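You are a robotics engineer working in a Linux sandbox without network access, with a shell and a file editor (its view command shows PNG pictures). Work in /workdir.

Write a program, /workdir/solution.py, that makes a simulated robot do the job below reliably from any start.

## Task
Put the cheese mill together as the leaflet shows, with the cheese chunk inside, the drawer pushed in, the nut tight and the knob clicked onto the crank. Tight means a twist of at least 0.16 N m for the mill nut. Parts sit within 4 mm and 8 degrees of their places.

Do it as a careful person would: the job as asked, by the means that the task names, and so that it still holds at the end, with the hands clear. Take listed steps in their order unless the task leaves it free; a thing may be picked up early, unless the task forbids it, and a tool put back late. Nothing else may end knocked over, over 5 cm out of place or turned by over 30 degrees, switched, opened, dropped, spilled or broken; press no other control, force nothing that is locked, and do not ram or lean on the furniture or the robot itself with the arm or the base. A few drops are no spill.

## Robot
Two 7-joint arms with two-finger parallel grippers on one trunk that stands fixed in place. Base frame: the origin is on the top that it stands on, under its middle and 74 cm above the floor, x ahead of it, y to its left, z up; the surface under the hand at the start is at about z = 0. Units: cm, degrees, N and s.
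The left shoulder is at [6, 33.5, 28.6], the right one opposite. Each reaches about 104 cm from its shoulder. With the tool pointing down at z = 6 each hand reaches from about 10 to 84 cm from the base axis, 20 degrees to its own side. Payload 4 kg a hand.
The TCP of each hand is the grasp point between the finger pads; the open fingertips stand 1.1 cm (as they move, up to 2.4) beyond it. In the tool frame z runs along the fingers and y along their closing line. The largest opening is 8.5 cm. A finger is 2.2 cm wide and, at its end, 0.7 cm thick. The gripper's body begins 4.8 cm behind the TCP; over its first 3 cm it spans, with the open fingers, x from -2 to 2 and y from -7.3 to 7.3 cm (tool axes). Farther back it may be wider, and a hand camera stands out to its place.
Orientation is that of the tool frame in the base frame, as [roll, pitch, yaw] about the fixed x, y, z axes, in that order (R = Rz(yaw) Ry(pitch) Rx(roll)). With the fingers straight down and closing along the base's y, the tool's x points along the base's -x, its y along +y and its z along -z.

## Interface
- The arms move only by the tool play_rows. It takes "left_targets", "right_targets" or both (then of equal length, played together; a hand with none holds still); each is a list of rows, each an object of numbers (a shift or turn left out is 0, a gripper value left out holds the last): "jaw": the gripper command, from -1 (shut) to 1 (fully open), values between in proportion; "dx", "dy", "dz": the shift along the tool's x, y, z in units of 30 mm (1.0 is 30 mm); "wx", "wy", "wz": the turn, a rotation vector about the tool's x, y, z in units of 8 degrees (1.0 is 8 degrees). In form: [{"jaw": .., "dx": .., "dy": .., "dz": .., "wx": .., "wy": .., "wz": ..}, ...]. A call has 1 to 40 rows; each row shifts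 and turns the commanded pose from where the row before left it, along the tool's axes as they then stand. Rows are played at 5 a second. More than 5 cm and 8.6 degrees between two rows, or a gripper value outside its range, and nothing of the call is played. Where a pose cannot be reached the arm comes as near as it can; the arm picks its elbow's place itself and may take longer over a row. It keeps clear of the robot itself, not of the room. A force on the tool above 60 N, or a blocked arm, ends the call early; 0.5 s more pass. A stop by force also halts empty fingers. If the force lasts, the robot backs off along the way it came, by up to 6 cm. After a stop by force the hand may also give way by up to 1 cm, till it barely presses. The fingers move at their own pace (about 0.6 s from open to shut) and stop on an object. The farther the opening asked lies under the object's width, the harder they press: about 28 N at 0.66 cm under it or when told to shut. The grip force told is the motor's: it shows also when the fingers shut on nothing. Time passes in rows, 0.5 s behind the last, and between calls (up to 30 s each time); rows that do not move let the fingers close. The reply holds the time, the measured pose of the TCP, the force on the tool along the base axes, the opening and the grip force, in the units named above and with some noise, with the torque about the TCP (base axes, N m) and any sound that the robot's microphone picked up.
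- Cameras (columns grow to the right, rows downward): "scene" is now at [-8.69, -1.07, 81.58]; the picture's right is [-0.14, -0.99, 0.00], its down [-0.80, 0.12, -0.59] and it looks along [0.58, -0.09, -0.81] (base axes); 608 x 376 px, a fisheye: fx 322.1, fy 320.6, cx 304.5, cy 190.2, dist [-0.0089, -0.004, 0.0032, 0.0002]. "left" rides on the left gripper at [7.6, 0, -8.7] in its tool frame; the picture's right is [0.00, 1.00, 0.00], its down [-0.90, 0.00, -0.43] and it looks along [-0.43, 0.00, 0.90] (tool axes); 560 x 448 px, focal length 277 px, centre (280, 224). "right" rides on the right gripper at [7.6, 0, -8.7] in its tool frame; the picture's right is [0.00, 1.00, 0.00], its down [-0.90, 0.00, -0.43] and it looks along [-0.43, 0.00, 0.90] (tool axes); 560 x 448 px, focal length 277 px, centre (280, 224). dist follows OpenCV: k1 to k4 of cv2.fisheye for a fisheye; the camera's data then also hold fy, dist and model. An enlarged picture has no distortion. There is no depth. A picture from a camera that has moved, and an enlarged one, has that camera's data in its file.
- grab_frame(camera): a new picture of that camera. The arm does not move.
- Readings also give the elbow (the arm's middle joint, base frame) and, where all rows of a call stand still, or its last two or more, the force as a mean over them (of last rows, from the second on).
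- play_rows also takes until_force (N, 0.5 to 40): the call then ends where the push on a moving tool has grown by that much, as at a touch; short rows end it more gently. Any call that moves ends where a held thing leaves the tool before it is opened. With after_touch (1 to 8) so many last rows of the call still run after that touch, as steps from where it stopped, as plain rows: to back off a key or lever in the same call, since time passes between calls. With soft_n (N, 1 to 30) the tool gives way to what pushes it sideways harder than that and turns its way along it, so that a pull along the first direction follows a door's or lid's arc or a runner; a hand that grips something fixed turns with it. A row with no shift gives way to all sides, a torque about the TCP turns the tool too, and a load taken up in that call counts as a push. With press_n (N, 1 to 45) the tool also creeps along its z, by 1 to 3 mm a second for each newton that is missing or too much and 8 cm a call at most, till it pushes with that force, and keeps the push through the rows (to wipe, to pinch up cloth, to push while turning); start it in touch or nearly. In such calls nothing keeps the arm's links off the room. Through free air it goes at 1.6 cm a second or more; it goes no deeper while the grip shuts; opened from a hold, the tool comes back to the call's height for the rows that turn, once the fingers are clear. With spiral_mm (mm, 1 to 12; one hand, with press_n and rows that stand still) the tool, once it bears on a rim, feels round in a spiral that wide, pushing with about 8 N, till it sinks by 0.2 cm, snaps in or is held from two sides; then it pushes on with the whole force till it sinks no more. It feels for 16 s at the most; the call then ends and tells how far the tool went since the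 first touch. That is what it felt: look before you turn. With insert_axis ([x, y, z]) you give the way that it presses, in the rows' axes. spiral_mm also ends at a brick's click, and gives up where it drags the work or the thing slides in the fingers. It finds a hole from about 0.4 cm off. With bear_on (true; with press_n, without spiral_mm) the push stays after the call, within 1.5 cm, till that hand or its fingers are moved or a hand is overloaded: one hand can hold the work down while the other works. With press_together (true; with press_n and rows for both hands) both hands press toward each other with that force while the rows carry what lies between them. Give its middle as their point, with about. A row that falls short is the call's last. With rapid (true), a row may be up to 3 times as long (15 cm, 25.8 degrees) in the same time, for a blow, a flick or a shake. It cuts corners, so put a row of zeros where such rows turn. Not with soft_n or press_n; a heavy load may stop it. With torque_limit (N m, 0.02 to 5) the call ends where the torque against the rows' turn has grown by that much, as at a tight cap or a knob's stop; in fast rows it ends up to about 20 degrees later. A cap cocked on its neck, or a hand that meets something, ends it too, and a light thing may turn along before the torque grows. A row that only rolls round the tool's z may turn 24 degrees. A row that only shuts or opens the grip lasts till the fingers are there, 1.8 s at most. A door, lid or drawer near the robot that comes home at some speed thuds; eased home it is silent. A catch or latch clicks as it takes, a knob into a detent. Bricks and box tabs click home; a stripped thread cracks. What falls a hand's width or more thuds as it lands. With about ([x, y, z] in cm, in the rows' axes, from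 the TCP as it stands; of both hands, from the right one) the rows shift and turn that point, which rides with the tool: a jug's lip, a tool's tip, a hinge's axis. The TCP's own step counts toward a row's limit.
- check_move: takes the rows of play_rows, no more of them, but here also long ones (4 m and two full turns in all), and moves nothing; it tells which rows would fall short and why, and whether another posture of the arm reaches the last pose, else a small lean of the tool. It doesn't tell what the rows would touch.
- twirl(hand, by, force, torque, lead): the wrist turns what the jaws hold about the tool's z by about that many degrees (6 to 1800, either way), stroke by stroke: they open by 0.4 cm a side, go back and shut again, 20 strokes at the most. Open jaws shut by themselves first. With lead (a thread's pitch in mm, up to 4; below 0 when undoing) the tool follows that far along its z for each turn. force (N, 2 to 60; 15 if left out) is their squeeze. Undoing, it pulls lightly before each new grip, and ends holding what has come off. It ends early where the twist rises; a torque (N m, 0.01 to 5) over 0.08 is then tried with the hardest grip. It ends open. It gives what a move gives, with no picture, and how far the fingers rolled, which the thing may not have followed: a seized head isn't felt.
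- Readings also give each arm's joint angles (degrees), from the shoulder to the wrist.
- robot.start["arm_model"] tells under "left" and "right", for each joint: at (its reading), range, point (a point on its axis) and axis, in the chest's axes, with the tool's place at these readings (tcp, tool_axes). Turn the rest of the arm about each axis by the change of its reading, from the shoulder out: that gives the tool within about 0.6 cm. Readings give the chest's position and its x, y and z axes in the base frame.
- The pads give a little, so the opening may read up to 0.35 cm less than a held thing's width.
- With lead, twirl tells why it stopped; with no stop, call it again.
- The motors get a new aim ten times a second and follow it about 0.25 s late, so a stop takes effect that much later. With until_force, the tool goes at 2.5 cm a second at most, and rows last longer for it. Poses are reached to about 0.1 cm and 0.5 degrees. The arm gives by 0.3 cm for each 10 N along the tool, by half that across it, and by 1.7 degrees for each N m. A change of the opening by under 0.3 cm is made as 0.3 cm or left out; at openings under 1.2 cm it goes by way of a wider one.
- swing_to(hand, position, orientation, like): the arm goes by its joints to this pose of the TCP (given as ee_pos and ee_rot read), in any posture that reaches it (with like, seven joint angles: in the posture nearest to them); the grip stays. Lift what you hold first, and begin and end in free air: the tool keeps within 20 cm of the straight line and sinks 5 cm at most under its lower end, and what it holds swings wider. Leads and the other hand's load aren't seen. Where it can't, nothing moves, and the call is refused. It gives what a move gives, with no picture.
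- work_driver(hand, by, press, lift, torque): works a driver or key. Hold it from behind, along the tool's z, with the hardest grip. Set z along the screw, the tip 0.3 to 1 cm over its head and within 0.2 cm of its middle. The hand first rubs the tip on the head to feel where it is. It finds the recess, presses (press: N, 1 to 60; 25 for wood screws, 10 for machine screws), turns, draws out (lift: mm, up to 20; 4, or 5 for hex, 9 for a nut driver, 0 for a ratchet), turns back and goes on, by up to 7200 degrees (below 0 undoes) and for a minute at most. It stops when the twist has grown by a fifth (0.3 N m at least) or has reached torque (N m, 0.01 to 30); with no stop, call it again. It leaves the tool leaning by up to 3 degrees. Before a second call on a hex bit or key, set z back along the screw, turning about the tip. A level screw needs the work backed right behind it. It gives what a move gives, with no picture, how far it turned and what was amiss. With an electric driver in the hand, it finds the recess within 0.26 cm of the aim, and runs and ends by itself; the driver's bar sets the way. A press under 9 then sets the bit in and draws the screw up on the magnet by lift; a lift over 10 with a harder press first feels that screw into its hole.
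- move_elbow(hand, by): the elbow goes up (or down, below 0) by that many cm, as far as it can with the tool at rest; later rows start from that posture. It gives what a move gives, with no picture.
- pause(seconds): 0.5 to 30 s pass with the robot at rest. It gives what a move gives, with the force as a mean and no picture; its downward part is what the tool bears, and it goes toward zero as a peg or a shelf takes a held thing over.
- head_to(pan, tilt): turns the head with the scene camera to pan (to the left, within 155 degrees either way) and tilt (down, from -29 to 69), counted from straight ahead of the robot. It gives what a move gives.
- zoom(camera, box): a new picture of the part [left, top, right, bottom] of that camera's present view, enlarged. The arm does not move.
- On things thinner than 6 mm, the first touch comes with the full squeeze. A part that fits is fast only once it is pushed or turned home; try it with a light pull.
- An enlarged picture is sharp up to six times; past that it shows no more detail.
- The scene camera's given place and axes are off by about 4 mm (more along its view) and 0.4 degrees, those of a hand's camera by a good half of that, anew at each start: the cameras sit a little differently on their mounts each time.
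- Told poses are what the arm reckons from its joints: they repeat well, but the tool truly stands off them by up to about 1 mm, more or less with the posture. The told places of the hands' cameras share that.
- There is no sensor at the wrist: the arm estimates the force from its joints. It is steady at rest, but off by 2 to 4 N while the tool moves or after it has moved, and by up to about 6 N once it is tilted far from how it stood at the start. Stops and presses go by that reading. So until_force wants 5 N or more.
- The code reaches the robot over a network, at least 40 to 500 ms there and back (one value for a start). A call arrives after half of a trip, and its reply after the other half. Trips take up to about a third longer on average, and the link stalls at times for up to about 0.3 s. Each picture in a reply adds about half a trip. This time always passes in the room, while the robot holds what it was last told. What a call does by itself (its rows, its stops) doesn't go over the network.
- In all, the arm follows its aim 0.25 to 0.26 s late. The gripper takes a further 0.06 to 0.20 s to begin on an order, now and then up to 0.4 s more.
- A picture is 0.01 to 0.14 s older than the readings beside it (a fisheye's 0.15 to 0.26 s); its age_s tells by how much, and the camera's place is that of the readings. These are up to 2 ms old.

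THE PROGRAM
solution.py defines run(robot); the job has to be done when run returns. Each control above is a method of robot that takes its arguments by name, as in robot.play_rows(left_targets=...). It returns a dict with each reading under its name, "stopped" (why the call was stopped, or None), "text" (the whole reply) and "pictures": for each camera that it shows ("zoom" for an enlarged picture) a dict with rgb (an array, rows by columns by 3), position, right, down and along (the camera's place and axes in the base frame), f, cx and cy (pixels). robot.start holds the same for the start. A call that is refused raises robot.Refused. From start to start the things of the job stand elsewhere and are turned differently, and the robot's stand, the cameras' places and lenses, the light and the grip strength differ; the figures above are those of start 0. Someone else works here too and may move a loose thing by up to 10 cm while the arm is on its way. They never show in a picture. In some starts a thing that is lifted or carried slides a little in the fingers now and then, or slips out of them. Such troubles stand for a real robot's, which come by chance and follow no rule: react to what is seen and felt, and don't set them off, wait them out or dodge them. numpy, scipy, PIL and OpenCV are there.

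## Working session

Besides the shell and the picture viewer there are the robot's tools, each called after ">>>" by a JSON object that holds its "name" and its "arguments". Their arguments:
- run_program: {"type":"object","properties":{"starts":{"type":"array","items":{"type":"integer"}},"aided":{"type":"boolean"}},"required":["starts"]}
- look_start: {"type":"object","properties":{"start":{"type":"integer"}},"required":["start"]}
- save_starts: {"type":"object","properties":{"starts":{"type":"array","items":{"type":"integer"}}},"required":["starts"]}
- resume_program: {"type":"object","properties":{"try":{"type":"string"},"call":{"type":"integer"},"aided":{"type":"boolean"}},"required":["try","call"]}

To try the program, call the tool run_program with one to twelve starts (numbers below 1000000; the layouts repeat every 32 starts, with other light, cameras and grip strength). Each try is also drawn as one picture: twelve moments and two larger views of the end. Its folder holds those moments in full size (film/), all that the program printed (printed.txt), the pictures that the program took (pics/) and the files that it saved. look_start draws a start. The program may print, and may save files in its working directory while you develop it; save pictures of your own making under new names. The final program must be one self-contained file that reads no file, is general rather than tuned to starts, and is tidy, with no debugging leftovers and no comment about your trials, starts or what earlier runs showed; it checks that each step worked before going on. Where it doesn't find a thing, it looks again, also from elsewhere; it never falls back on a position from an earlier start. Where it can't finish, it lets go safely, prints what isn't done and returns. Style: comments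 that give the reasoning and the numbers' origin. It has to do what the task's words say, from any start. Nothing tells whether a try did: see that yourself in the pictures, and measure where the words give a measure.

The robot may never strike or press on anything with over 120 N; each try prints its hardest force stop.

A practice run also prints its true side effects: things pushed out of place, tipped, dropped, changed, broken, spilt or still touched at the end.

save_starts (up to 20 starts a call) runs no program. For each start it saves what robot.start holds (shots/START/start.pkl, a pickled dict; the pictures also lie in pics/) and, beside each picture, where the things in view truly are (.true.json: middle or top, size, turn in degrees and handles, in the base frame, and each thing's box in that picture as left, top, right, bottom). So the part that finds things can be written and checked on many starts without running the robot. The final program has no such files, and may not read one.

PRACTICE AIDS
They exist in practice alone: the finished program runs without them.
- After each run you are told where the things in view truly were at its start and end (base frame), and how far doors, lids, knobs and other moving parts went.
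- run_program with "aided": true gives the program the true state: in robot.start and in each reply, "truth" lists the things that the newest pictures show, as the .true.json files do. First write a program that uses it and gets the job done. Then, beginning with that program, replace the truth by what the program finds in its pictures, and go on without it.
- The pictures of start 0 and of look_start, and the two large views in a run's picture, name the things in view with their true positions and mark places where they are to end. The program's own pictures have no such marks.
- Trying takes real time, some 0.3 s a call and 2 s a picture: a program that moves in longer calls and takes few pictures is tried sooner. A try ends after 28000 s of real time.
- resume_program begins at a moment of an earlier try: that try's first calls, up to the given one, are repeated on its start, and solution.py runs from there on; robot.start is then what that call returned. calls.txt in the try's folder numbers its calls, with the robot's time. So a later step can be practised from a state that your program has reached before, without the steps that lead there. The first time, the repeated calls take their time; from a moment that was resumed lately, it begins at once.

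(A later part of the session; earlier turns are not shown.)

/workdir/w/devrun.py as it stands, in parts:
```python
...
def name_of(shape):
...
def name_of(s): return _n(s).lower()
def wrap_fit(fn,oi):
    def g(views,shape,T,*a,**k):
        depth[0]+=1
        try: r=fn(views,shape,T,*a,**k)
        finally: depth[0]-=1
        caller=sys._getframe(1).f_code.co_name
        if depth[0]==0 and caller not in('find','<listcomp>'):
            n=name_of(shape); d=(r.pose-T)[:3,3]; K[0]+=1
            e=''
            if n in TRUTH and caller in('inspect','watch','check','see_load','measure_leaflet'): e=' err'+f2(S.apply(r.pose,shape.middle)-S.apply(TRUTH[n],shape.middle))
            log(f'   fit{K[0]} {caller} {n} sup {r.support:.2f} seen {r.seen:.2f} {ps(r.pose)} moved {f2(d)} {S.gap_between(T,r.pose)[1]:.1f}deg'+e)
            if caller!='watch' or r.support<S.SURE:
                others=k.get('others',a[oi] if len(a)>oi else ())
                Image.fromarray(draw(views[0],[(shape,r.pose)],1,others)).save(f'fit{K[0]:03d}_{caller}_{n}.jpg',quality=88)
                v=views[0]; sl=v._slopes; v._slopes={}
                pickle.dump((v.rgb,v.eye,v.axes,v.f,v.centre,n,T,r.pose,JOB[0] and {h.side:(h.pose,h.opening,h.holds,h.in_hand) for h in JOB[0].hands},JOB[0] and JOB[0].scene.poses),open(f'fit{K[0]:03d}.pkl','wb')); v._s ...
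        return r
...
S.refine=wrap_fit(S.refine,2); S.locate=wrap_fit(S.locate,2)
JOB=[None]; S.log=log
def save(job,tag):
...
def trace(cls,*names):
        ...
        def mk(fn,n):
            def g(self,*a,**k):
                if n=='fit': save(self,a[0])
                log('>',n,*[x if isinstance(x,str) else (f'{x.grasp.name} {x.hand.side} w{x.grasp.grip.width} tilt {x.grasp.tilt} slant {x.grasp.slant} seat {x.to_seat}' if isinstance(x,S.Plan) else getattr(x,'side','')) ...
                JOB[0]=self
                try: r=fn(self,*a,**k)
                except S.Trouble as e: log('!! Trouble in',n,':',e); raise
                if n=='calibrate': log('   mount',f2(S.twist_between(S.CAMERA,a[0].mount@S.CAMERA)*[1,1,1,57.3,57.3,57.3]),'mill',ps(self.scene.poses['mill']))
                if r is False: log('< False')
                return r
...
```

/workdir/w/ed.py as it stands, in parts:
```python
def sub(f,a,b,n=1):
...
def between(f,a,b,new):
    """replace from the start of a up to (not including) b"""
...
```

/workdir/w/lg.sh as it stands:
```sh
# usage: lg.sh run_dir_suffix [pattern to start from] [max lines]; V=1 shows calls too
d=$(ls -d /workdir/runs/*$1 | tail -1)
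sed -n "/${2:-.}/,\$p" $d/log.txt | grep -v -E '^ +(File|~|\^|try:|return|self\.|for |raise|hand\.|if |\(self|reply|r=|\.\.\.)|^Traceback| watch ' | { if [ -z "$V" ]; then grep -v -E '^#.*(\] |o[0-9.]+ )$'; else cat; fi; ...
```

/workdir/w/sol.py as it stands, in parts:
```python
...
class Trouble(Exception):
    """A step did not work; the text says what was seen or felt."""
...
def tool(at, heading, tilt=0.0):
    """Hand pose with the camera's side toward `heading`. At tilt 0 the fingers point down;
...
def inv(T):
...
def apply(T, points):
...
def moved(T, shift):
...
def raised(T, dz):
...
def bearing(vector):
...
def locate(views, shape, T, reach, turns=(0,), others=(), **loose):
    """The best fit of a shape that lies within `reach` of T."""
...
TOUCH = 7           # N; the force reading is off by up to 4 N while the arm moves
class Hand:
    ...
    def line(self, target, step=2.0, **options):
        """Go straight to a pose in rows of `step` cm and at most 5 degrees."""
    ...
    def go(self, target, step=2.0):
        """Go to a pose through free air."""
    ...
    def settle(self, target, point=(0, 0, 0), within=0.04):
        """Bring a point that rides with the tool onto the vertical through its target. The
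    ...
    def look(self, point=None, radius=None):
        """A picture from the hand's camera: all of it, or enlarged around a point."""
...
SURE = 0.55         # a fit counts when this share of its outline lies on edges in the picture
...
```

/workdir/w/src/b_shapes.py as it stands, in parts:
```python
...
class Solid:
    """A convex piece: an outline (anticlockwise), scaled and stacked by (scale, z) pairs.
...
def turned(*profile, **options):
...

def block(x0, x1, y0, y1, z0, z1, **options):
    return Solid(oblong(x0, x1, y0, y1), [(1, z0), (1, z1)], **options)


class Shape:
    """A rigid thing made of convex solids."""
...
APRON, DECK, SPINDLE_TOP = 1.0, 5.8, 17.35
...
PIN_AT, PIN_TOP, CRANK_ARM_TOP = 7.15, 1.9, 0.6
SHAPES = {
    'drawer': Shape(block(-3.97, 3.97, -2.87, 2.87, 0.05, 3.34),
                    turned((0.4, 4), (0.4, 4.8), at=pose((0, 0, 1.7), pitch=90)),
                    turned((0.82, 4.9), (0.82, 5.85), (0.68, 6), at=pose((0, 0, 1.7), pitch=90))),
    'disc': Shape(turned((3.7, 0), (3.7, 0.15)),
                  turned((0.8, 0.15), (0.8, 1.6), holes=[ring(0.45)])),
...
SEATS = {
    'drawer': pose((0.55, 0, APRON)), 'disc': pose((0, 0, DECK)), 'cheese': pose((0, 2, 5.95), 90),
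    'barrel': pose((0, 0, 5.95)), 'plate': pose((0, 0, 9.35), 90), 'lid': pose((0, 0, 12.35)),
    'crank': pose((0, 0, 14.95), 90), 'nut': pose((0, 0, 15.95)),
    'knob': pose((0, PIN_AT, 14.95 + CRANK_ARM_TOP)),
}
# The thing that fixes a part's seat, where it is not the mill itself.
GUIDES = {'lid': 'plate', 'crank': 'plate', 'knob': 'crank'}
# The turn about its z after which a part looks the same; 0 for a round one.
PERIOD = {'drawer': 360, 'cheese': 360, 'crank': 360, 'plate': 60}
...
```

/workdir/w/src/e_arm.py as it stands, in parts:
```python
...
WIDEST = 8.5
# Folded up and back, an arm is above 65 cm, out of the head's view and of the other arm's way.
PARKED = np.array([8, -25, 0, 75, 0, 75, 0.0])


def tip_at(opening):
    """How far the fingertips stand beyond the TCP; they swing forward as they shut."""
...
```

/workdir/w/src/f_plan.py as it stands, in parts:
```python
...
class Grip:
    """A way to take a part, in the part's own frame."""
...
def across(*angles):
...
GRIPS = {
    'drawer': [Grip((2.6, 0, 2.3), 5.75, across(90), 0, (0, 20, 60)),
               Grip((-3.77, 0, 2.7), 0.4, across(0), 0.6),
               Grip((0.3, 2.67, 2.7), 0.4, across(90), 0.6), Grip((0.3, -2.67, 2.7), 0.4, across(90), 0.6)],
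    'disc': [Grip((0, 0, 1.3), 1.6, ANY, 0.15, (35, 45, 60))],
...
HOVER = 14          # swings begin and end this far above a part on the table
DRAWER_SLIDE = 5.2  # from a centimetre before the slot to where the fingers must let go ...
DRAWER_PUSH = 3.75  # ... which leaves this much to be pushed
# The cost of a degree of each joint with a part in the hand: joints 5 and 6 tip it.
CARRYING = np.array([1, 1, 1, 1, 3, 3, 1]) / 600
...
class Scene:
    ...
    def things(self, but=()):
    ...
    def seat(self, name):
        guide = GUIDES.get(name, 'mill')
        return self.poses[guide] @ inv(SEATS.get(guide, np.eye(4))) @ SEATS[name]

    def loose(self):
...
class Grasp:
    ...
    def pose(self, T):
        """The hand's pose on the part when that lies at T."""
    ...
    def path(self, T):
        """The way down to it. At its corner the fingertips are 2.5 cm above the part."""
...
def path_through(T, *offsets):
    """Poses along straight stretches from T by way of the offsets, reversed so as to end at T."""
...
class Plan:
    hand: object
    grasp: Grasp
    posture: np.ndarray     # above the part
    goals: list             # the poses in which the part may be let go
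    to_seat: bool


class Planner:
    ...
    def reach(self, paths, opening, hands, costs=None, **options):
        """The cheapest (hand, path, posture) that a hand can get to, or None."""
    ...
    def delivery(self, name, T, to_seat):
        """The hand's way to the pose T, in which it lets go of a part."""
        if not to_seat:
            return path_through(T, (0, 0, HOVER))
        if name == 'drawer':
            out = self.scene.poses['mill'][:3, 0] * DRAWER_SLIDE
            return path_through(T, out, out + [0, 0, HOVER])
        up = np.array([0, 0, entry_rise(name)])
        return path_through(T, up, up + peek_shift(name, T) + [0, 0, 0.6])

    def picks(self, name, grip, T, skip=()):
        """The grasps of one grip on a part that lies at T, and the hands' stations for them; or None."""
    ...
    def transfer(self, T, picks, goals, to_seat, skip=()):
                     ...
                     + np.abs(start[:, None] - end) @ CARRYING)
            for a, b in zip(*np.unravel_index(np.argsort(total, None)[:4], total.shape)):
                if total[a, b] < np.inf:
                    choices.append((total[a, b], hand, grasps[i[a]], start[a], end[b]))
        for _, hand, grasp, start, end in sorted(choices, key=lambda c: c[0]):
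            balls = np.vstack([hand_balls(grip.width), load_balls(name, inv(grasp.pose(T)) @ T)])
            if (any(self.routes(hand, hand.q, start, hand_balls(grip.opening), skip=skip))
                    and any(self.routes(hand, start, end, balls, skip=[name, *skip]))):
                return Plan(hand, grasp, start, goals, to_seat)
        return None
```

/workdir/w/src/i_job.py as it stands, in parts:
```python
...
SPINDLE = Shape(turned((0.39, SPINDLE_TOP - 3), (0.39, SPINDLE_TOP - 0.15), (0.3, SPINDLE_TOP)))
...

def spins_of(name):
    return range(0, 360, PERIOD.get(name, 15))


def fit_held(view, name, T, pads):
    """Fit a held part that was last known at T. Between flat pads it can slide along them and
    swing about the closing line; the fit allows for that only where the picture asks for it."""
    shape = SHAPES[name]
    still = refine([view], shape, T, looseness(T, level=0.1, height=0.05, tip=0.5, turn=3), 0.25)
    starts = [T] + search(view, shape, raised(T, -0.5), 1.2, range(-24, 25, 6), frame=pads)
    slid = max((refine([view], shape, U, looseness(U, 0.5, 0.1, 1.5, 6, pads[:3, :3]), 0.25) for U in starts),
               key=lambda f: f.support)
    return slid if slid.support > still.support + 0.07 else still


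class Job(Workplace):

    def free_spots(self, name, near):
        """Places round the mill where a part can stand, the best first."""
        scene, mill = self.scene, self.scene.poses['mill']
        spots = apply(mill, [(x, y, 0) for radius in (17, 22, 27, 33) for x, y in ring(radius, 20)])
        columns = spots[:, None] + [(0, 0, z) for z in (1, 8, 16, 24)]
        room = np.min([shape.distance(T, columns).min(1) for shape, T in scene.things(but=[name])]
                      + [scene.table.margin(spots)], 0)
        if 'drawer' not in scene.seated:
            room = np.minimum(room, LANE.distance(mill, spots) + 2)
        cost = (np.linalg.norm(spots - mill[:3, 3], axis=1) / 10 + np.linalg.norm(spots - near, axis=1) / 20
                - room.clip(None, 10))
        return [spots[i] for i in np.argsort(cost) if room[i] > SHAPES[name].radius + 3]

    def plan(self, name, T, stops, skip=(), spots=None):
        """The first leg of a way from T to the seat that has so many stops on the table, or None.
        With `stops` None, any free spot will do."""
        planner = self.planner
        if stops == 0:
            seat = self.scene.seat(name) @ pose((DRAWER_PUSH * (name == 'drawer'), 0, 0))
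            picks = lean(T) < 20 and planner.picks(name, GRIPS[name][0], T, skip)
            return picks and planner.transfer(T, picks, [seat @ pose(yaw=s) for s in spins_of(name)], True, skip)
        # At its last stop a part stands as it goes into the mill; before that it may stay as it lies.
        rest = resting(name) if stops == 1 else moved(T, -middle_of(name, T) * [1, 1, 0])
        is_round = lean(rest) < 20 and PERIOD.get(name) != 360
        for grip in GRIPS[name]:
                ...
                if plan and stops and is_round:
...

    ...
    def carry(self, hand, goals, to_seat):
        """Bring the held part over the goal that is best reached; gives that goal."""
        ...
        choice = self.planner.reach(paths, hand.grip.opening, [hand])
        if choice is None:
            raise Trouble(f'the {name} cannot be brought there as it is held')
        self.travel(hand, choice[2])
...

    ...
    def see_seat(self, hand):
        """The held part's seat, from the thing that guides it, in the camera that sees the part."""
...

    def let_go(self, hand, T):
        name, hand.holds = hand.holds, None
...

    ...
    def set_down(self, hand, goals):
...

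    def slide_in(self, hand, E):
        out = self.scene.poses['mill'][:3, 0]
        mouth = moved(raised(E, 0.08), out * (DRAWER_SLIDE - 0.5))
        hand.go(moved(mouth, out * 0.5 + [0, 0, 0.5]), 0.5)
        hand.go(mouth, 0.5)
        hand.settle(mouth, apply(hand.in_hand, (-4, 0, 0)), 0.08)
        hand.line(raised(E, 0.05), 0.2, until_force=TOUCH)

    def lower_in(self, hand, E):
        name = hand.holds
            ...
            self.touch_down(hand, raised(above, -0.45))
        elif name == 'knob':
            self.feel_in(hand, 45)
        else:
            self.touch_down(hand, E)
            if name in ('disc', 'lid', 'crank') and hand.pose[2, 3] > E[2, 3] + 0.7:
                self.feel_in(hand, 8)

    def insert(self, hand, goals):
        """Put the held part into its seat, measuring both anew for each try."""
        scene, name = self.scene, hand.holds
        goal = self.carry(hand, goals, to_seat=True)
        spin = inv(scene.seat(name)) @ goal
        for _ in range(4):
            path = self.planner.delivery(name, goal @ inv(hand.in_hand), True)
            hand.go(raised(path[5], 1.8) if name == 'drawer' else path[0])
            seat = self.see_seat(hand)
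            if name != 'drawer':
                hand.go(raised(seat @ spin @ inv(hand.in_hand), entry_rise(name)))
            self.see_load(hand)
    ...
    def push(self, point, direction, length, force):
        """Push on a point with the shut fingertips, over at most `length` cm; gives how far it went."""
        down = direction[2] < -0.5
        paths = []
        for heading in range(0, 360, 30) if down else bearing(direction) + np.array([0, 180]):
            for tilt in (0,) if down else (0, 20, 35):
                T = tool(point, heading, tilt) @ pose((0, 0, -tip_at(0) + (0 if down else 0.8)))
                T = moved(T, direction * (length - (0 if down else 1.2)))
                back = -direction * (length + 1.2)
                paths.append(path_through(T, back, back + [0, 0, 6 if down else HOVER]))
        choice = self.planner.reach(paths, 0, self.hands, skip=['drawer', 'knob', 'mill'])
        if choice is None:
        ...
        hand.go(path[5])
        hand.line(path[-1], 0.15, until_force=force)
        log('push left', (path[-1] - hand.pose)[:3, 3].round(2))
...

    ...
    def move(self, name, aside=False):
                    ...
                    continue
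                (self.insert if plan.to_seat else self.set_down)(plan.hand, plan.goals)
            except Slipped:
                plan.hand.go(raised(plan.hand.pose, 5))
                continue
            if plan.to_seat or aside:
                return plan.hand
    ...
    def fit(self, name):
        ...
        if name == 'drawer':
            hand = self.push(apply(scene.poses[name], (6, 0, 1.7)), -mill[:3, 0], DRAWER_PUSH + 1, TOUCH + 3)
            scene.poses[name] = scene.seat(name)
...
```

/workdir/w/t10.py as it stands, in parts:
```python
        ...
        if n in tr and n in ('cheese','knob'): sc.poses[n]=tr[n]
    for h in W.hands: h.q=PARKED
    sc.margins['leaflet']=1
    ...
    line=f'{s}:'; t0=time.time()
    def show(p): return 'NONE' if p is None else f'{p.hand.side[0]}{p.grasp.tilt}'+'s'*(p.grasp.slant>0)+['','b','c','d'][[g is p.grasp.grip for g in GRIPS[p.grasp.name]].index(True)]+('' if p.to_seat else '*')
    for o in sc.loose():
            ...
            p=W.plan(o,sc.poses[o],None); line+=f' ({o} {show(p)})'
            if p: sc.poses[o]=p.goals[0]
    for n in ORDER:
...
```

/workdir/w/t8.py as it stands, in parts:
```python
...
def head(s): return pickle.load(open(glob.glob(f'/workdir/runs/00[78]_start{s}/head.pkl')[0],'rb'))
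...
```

View /tmp/m.png

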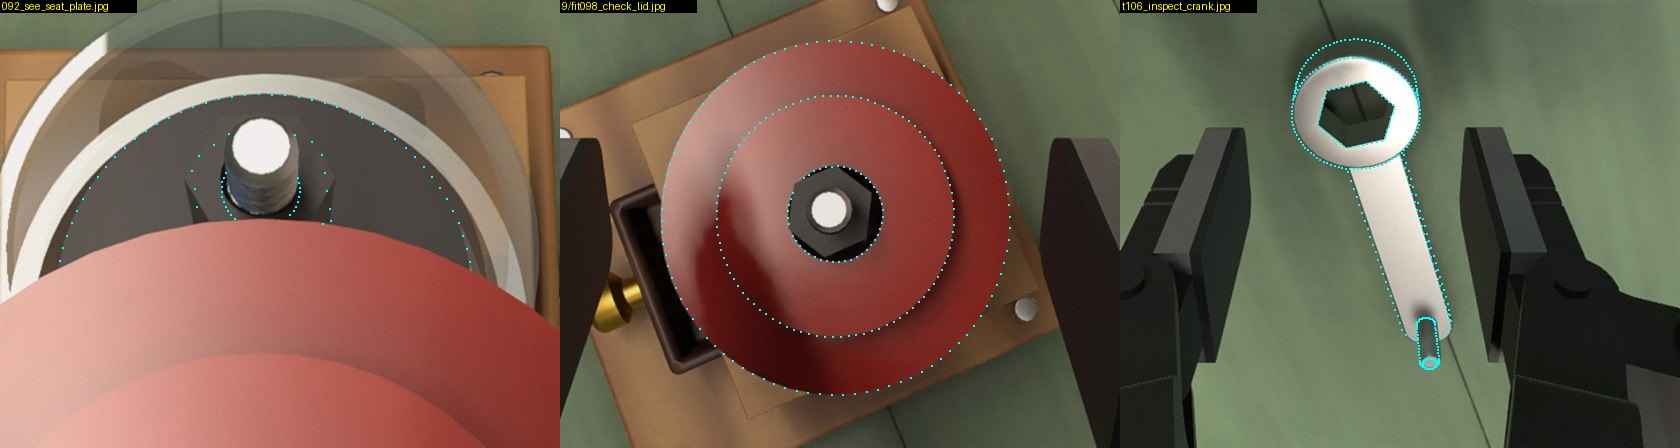

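```bash
cd /workdir/w
python3 - <<'E'
from ed import *
f='src/b_shapes.py'
between(f,"    'drawer': Shape(","    'disc': Shape",'''    'drawer': Shape(Solid(bevelled(3.93, 2.9, 0.14), [(0.96, 0), (1, 0.14), (1, 3.22), (0.96, 3.36)]),
                    turned((0.49, 3.9), (0.49, 4.7), at=pose((0, 0, 1.66), pitch=90)),
                    turned((0.49, 4.7), (0.87, 5), (0.87, 5.82), (0.72, 5.97), at=pose((0, 0, 1.66), pitch=90))),
''')
sub(f,"def block(x0,",'''def bevelled(x, y, bevel):
    quarter = np.array([[x, y - bevel], [x - bevel, y]])
    return np.vstack([quarter, quarter[::-1] * [-1, 1], -quarter, quarter[::-1] * [1, -1]])


def block(x0,''')
sub(f,"""# The thing that fixes a part's seat, where it is not the mill itself.
GUIDES = {'lid': 'plate', 'crank': 'plate', 'knob': 'crank'}
""","")
f='src/e_arm.py'
sub(f,"""# Folded up and back, an arm is above 65 cm, out of the head's view and of the other arm's way.
PARKED = np.array([8, -25, 0, 75, 0, 75, 0.0])""","""# Folded up and back, an arm is above 65 cm, out of the head's view and of the other arm's way.
# Its elbow is turned a little inward, as a wall may stand right beside the shoulder.
PARKED = np.array([-4, -25, -11, 75, 0, 75, 0.0])""")
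sub('t6.py',"h.q=PARKED","h.q=np.array([8,-25,0,75,0,75,0.])")
f='src/f_plan.py'
sub(f,"""        guide = GUIDES.get(name, 'mill')
        return self.poses[guide] @ inv(SEATS.get(guide, np.eye(4))) @ SEATS[name]
""","""        \"\"\"Where a part belongs. The knob goes with the crank, which can turn.\"\"\"
        return (self.poses['crank'] @ inv(SEATS['crank']) if name == 'knob' else self.poses['mill']) @ SEATS[name]
""")
sub(f,"Grip((2.6, 0, 2.3), 5.75, across(90), 0, (0, 20, 60))","Grip((0.2, 0, 2.3), 5.8, across(90), 0, (-35, 35, 60))")
sub(f,"Grip((-3.77, 0, 2.7)","Grip((-3.73, 0, 2.7)")
sub(f,"2.67, 2.7)","2.7, 2.7)",2)
between(f,"DRAWER_SLIDE =","# The cost of a degree","""DRAWER_SLIDE = 2.6  # from a centimetre before the slot to where the fingers must let go ...
DRAWER_PUSH = 6.45  # ... which leaves this much to be pushed
""")
sub(f,"    goals: list             # the poses in which the part may be let go\n    to_seat: bool\n","    stands: list            # the poses in which the part may be put on the table; None for its seat\n")
sub(f,"return Plan(hand, grasp, start, goals, to_seat)","return Plan(hand, grasp, start, None if to_seat else goals)")
f='src/i_job.py'
sub(f,"""            seat = self.scene.seat(name) @ pose((DRAWER_PUSH * (name == 'drawer'), 0, 0))
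""","")
sub(f,"[seat @ pose(yaw=s) for s in spins_of(name)]","self.seat_goals(name)")
sub(f,"    def free_spots(",'''    def seat_goals(self, name):
        """The poses in which the part may leave the hand at the mill."""
        seat = self.scene.seat(name) @ pose((DRAWER_PUSH * (name == 'drawer'), 0, 0))
        return [seat @ pose(yaw=spin) for spin in range(0, 360, PERIOD.get(name, 15))]

    def free_spots(''')
between(f,"def spins_of","def fit_held","")
between(f,"        guide = GUIDES.get","    def let_go",'''        if name == 'knob':
            guide, shape, point, radius, turn = 'crank', SHAPES['crank'], (PIN_AT - 1, 0, 1), 3, 3
        else:
            guide, shape, point, radius, turn = 'mill', SPINDLE, (0, 0, SPINDLE_TOP - 0.5), 1.5, 0.1
        T = scene.poses[guide]
        others = scene.things(but=(guide, 'head')) + [(SHAPES[name], hand.pose @ hand.in_hand)]
        fit = locate([hand.look(apply(T, point), radius)], shape, T, 0.4, others=others, turn=turn)
        if fit.support < SURE:
            raise Trouble(f'the seat of the {name} is not seen')
        return fit.pose @ inv(T) @ scene.seat(name)

''')
between(f,"    def slide_in","    def lower_in",'''    def slide_in(self, hand, E):
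        """Lay the drawer on the base plate before the slot, whose mouth is bevelled by 3 mm, and slide it in."""
        mouth = moved(E, self.scene.poses['mill'][:3, 0] * (DRAWER_SLIDE - 0.6))
        hand.go(raised(mouth, 0.5), 0.5)
        hand.settle(raised(mouth, 0.5), apply(hand.in_hand, (-4, 0, 0)), 0.08)
        hand.line(raised(mouth, -0.05), 0.15)
        hand.line(raised(E, -0.05), 0.2, until_force=TOUCH + 3)

''')
sub(f,"def insert(self, hand, goals):","def insert(self, hand):")
sub(f,"goal = self.carry(hand, goals, to_seat=True)","goal = self.carry(hand, self.seat_goals(name), to_seat=True)")
sub(f,"""            hand.go(raised(path[5], 1.8) if name == 'drawer' else path[0])
            seat = self.see_seat(hand)
            if name != 'drawer':
""","""            if name == 'drawer':
                hand.go(raised(path[5], 1.8))
                seat = scene.seat(name)
            else:
                hand.go(path[0])
                seat = self.see_seat(hand)
""")
sub(f,"""                (self.insert if plan.to_seat else self.set_down)(plan.hand, plan.goals)
""","""                if plan.stands:
                    self.set_down(plan.hand, plan.stands)
                else:
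                    self.insert(plan.hand)
""")
sub(f,"if plan.to_seat or aside:","if aside or not plan.stands:")
between(f,"        down = direction[2] < -0.5","        if choice is None:\n            raise Trouble('no hand can reach to push')",'''        paths = []
        for heading, tilt in itertools.product(bearing(direction) + np.arange(0, 360, 90), (0, 20, 35, -20)):
            T = tool(point, heading, tilt) @ pose((0, 0, 0.8 - tip_at(0)))
            if abs(T[:3, 2] @ direction) > 0.01 or tilt == 0:
                back = -direction * (length + 1.2)
                paths.append(path_through(moved(T, direction * (length - 1.2)), back, back + [0, 0, HOVER]))
        choice = self.planner.reach(paths, 0, self.hands, skip=['drawer'])
''')
sub(f,"hand.line(path[-1], 0.15, until_force=force)","hand.line(moved(path[-1], direction), 0.2, until_force=force)")
sub(f,"DRAWER_PUSH + 1, TOUCH + 3","DRAWER_PUSH, TOUCH + 3")
sub('devrun.py',"seat {x.to_seat}","seat {not x.stands}")
sub('devrun.py',"caller not in('find','<listcomp>')","caller not in('find','<listcomp>','<genexpr>','fit_held')")
sub('devrun.py',"JOB=[None];","""_fh=S.fit_held
def _fh2(views,shape,T,pads): return _fh(views[0],name_of(shape),T,pads)
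_w=wrap_fit(_fh2,9)
def see_load(view,name,T,pads): return _w([view],S.SHAPES[name],T,pads)
S.fit_held=see_load
JOB=[None];""")
sub('t10.py',"('' if p.to_seat else '*')","('*' if p.stands else '')"); sub('t10.py',"p.goals[0]","p.stands[0]")
E
sh build.sh; sh all10.sh | cut -c1-60 | grep -c NONE;  cat /tmp/a.txt /tmp/b.txt | grep -o -E '^[0-9]+:|dra:[^ ]*|...:NONE' | tr '\n' ' '
```

```text
1
0: dra:r0 1: dra:r20 2: dra:l20 3: dra:l35 4: dra:l0 5: dra:l20 6: dra:r20 7: dra:r0 8: dra:l20 9: dra:l20 10: dra:l0 dis:NONE 11: dra:r45s* 12: dra:r0* 13: dra:l0 14: dra:r0 15: dra:r0b* 16: dra:l0 17: dra:r10* 18: dra:l20 19: dra:l0 
```

>>> {"name": "run_program", "arguments": {"starts": [1,2,19,7], "aided": true}}

```text
start 1: the program ran to its end; ended at 136 s after 57 calls; force stops 0; side effects: mill drawer is still touched; picture: runs/019_start1/film.png
truly, at the start (base frame, cm): mill drawer middle [14.1, -0.1, 1.7], turned 116.0 degrees; grating disc middle [28.3, 21.4, 0.8], turned 7.0 degrees; cheese chunk middle [9.6, 16.5, 1.7], turned 40.0 degrees; mill barrel middle [41.6, 17.5, 3.5], turned 94.0 degrees; press plate middle [43.2, 2.7, 3.3], turned -141.0 degrees; mill lid middle [42.1, -14.2, 1.3], turned -55.0 degrees; mill crank middle [27.7, -29.1, 0.9], turned 4.0 degrees; crank knob middle [31.4, -19.4, 1.3], turned 56.0 degrees; mill nut middle [24.3, -18.8, 0.7], turned -58.0 degrees; leaflet middle [61.0, 3.9, 13.3], turned -91.0 degrees
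truly, at the end (base frame, cm): mill drawer middle [22.3, 5.0, 4.4], turned -90.0 degrees; grating disc middle [28.3, 21.4, 0.8], turned 7.0 degrees; cheese chunk middle [9.6, 16.5, 1.7], turned 40.0 degrees; mill barrel middle [41.6, 17.5, 3.5], turned 94.0 degrees; press plate middle [43.2, 2.7, 3.3], turned -141.0 degrees; mill lid middle [42.1, -14.2, 1.3], turned -55.0 degrees; mill crank middle [27.7, -29.1, 0.9], turned 4.0 degrees; crank knob middle [31.4, -19.4, 1.3], turned 56.0 degrees; mill nut middle [24.3, -18.8, 0.7], turned -58.0 degrees; leaflet middle [61.0, 3.9, 13.3], turned -91.0 degrees
EXC Trouble('the drawer is not seen between the fingers')

start 2: the program ran to its end; ended at 91 s after 42 calls; force stops 0; side effects: mill drawer is still touched; picture: runs/019_start2/film.png
truly, at the start (base frame, cm): mill drawer middle [24.3, 38.6, 1.7], turned 79.0 degrees; grating disc middle [39.9, 22.6, 0.8], turned 171.0 degrees; cheese chunk middle [43.3, 34.7, 1.7], turned 122.0 degrees; mill barrel middle [25.1, -12.1, 3.5], turned -16.0 degrees; press plate middle [41.3, 11.5, 3.3], turned 74.0 degrees; mill lid middle [54.2, -24.7, 1.3], turned -34.0 degrees; mill crank middle [14.9, -23.8, 0.9], turned 148.0 degrees; crank knob middle [34.6, -23.7, 1.3], turned -32.0 degrees; mill nut middle [17.9, 13.0, 0.7], turned -91.0 degrees; leaflet middle [58.8, 8.4, 13.3], turned -91.0 degrees
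truly, at the end (base frame, cm): mill drawer middle [24.6, -0.1, 2.7], turned -90.0 degrees; grating disc middle [39.9, 22.6, 0.8], turned 171.0 degrees; cheese chunk middle [43.3, 34.7, 1.7], turned 122.0 degrees; mill barrel middle [25.1, -12.1, 3.5], turned -16.0 degrees; press plate middle [41.3, 11.5, 3.3], turned 74.0 degrees; mill lid middle [54.2, -24.7, 1.3], turned -34.0 degrees; mill crank middle [14.9, -23.8, 0.9], turned 148.0 degrees; crank knob middle [34.6, -23.7, 1.3], turned -32.0 degrees; mill nut middle [17.9, 13.0, 0.7], turned -91.0 degrees; leaflet middle [58.8, 8.4, 13.3], turned -91.0 degrees
EXC Trouble('the drawer is not seen between the fingers')

start 19: the program ran to its end; ended at 413 s after 233 calls; force stops 0; side effects: mill crank is still touched; picture: runs/019_start19/film.png
truly, at the start (base frame, cm): mill drawer middle [64.6, 6.1, 1.7], turned 21.0 degrees; grating disc middle [76.3, -10.9, 0.8], turned 95.0 degrees; cheese chunk middle [91.8, 4.5, 1.7], turned -163.0 degrees; mill barrel middle [34.4, -8.6, 3.5], turned 41.0 degrees; press plate middle [27.9, 23.0, 3.3], turned -40.0 degrees; mill lid middle [18.8, 0.8, 1.3], turned 60.0 degrees; mill crank middle [38.1, 7.6, 0.9], turned 113.0 degrees; crank knob middle [39.4, 16.0, 1.3], turned 88.0 degrees; mill nut middle [51.3, -15.5, 0.7], turned -117.0 degrees; leaflet middle [44.0, -31.1, 13.3], turned 179.0 degrees
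truly, at the end (base frame, cm): mill drawer middle [50.1, -1.5, 2.7], turned -180.0 degrees; grating disc middle [50.0, -3.1, 6.6], turned 126.0 degrees; cheese chunk middle [48.0, -3.0, 7.7], turned 180.0 degrees; mill barrel middle [50.0, -3.0, 9.5], turned 40.0 degrees; press plate middle [50.0, -3.0, 12.7], turned -120.0 degrees; mill lid middle [50.0, -3.1, 13.7], turned 45.0 degrees; mill crank middle [46.5, -2.2, 19.7], turned 165.0 degrees; crank knob middle [39.4, 16.0, 1.3], turned 88.0 degrees; mill nut middle [51.3, -15.5, 0.7], turned -117.0 degrees; leaflet middle [44.0, -31.1, 13.3], turned 179.0 degrees
EXC Trouble('the crank is not seen between the fingers')

start 7: the program ran to its end; ended at 218 s after 101 calls; force stops 0; side effects: mill cheese is still touched; picture: runs/019_start7/film.png
truly, at the start (base frame, cm): mill drawer middle [14.1, 9.0, 1.7], turned 75.0 degrees; grating disc middle [38.0, 22.8, 0.8], turned 13.0 degrees; cheese chunk middle [12.7, 20.5, 1.7], turned -146.0 degrees; mill barrel middle [35.9, 33.4, 3.5], turned -164.0 degrees; press plate middle [28.1, -11.5, 3.3], turned -155.0 degrees; mill lid middle [37.0, -22.8, 1.3], turned 38.0 degrees; mill crank middle [37.1, 13.4, 0.9], turned 171.0 degrees; crank knob middle [4.1, -16.7, 1.3], turned -81.0 degrees; mill nut middle [25.0, -20.6, 0.7], turned 45.0 degrees; leaflet middle [60.8, 3.5, 13.3], turned -91.0 degrees
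truly, at the end (base frame, cm): mill drawer middle [31.5, 0.0, 2.7], turned -90.0 degrees; grating disc middle [33.0, 0.0, 6.6], turned 33.0 degrees; cheese chunk middle [33.0, -2.0, 20.5], turned -82.0 degrees; mill barrel middle [35.9, 33.4, 3.5], turned -164.0 degrees; press plate middle [28.1, -11.5, 3.3], turned -155.0 degrees; mill lid middle [37.0, -22.8, 1.3], turned 38.0 degrees; mill crank middle [37.1, 13.4, 0.9], turned 171.0 degrees; crank knob middle [4.1, -16.7, 1.3], turned -81.0 degrees; mill nut middle [25.0, -20.6, 0.7], turned 45.0 degrees; leaflet middle [60.8, 3.5, 13.3], turned -91.0 degrees
EXC Trouble('the cheese is not seen between the fingers')
```

```bash
cd /workdir; for s in 1 2; do echo "--- $s"; sh w/lg.sh 019_start$s 'mount' 14| grep -v -E '!!|Trouble'; done; echo --- 7;  sh w/lg.sh 019_start7 '> push' 30 | grep -v -E '!!|Trouble|calibrate'; echo --- 19; sh w/lg.sh 019_start19 'fit crank' 30 | grep -v -E '!!|Trouble|calibrate'; cd runs; python3 ../w/mont.py /tmp/m.png 3 1 $(for s in 1 2 7 19; do ls 019_start$s/fit*see_load*.jpg | tail -1; done) $(ls 019_start19/fit*inspect_crank*.jpg | tail -1) $(ls 019_start7/fit*check_drawer*.jpg | tail -1)
```

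```text
--- 1
   mount [0.24 -0.04 0.70 0.02 0.07 0.01] mill [32.98 4.99 0.02] [0 -0.1 -179.9]
   fit13 inspect drawer sup 0.75 seen 1.00 [13.15 -0.58 -0.04] [0 0 26.6] moved [0 0 -0.04] 0.1deg err[-0.04 -0.02 -0.06]
   fit14 inspect drawer sup 0.62 seen 1.00 [13.15 -0.55 -0.07] [0.0 0 26.4] moved [0 0.03 -0.03] 0.2deg err[-0.04 0 -0.09]
#32 t82 r 6r  [13.28 -0.41 12.40] [179.8 -0.1 26.3] F[-0 1 0] o0.36 stopped in row 4 (right hand): the held thing left the tool; the commanded pose is
> search_for drawer
> take drawer right w5.8 tilt 20 slant 0 seat True
   fit18 inspect drawer sup 0.63 seen 1.00 [13.04 -0.43 0.03] [0.0 0 33.2] moved [0.06 -0.01 0.01] 0.4deg err[0.09 -0.07 0.01]
   fit19 inspect drawer sup 0.60 seen 1.00 [12.96 -0.48 0.05] [0.0 0 33.0] moved [-0.08 -0.05 0.03] 0.3deg err[0.01 -0.13 0.03]
> insert right
   fit20 see_load drawer sup 0.54 seen 0.40 [23.38 4.98 2.65] [0.2 -0.4 -179.6] moved [0.01 0.01 -0.19] 0.3deg err[0.07 -0.02 -0.16]
    hand = self.move(name)
--- 2
   mount [-0.01 0.01 0.05 -0.11 -0.02 0.01] mill [32.99 0.03 0] [0.0 -0.1 179.9]
   fit12 inspect drawer sup 0.64 seen 1.00 [23.29 38.77 0.03] [0.0 0 -10.3] moved [0.02 -0.01 0.03] 0.3deg err[-0.01 -0.02 0.01]
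   fit13 inspect drawer sup 0.57 seen 1.00 [23.22 38.78 0.07] [0.0 0 -10.7] moved [-0.07 0.02 0.04] 0.4deg err[-0.08 -0.01 0.05]
> insert left
   fit14 see_load drawer sup 0.58 seen 0.34 [23.37 0.15 2.79] [0.3 -0.1 179.7] moved [0 0.05 0.03] 0.2deg err[0.06 0.07 0.07]
#41 t90 l 11r {'until_force': 10} [25.16 -0.07 4.25] [179.9 -19.7 -0.2] F[1 2 5] o5.8 stopped in row 11 (left hand): the force on the tool changed by 
drawer left [-0.33 -0.07  0.08]
   fit15 see_load drawer sup 0.48 seen 0.20 [25.66 -0.02 1.10] [0.1 -0.1 179.8] moved [0.00 0.01 0.01] 0.1deg err[0.05 0.09 0.09]
    hand = self.move(name)

--- 7
> push    
#49 t132 r 4r {'until_force': 10} [25.38 0.08 4.35] [-179.9 -0.4 -179.8] F[-2 2 -0] o0.0 stopped in row 4 (right hand): the force on the tool changed 
push left [-0.16  0.05 -0.02]
   fit15 check drawer sup 0 seen 1.00 [32.41 0.13 1.01] [-0.1 -0.1 179.9] moved [0 0 0.00] 0.0deg err[-0.10 0.12 -0.01]
check drawer 0 1.0 [-0.  0.  0.] 0.0
== disc at call 52 cpu 18
> fit disc
> take disc right w1.6 tilt 45 slant 0 seat True
   fit19 inspect disc sup 0.92 seen 0.88 [37.95 22.97 -0.02] [0 0 -0.5] moved [0.00 -0.02 -0.02] 1.2deg err[-0.05 0.17 -0.02]
   fit20 inspect disc sup 0.92 seen 0.82 [37.98 22.95 -0.04] [0.0 0 -1.5] moved [0.02 -0.02 -0.02] 1.0deg err[-0.02 0.15 -0.04]
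> insert right
   fit21 see_seat spindle sup 0.99 seen 0.76 [32.87 0.19 0.02] [-0.1 -0.1 179.9] moved [-0.09 0.06 0.01] 0.0deg
   fit22 see_load disc sup 0.92 seen 0.75 [32.96 0.21 18.82] [0.2 0.1 15.0] moved [0.04 0.04 0.02] 0.3deg err[-0.04 0.11 -0.08]
disc left [ 0.   -0.06 -0.06]
   fit23 check disc sup 0.94 seen 0.65 [32.87 0.16 5.74] [0.0 -0.1 -177.5] moved [-0.10 0.05 -0.07] 2.6deg err[-0.13 0.17 -0.06]
check disc 0.94 0.65 [-0.1   0.05 -0.07] 2.6
== cheese at call 81 cpu 20
> fit cheese
> take cheese right w4.1 tilt 20 slant 0 seat True
   fit26 inspect cheese sup 0.89 seen 1.00 [12.63 20.68 0.01] [0 0 -145.4] moved [-0.06 0.02 0.01] 1.8deg err[-0.07 0.18 0.01]
   fit27 inspect cheese sup 0.97 seen 1.00 [12.67 20.67 0.01] [0 0 -145.9] moved [0.04 -0.01 0.01] 0.5deg err[-0.03 0.17 0.01]
> insert right
   fit28 see_seat spindle sup 0.99 seen 1.00 [32.96 0.18 0.04] [-0.1 -0.1 179.9] moved [0 0.05 0.03] 0.0deg
   fit29 see_load cheese sup 0.49 seen 0.74 [33.04 -1.76 18.78] [-0.4 0.1 -86.8] moved [0.03 0.05 -0.01] 3.5deg err[0.05 0.24 -0.02]
    hand = self.move(name)

--- 19
> fit crank
> take crank left w2.9 tilt 0 slant 0 seat True
   fit62 inspect crank sup 0.61 seen 1.00 [39.39 4.56 -0.03] [0.0 0 113.1] moved [0 0.01 -0.03] 0.1deg err[0.04 -0.10 0.02]
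   fit63 inspect crank sup 0.72 seen 1.00 [39.40 4.52 -0.07] [0.0 0 113.0] moved [0.00 -0.04 -0.04] 0.1deg err[0.04 -0.14 -0.02]
> insert left
   fit64 see_seat spindle sup 1.00 seen 0.66 [50.02 -2.97 0.01] [0.0 -0.1 90.3] moved [-0.02 0.02 0.01] 0.0deg
   fit65 see_load crank sup 0.51 seen 0.45 [49.88 -3.08 18.70] [0.1 -0.1 176.9] moved [-0.17 -0.07 0.03] 3.2deg err[0.18 -0.71 -0.04]
    hand = self.move(name)
```

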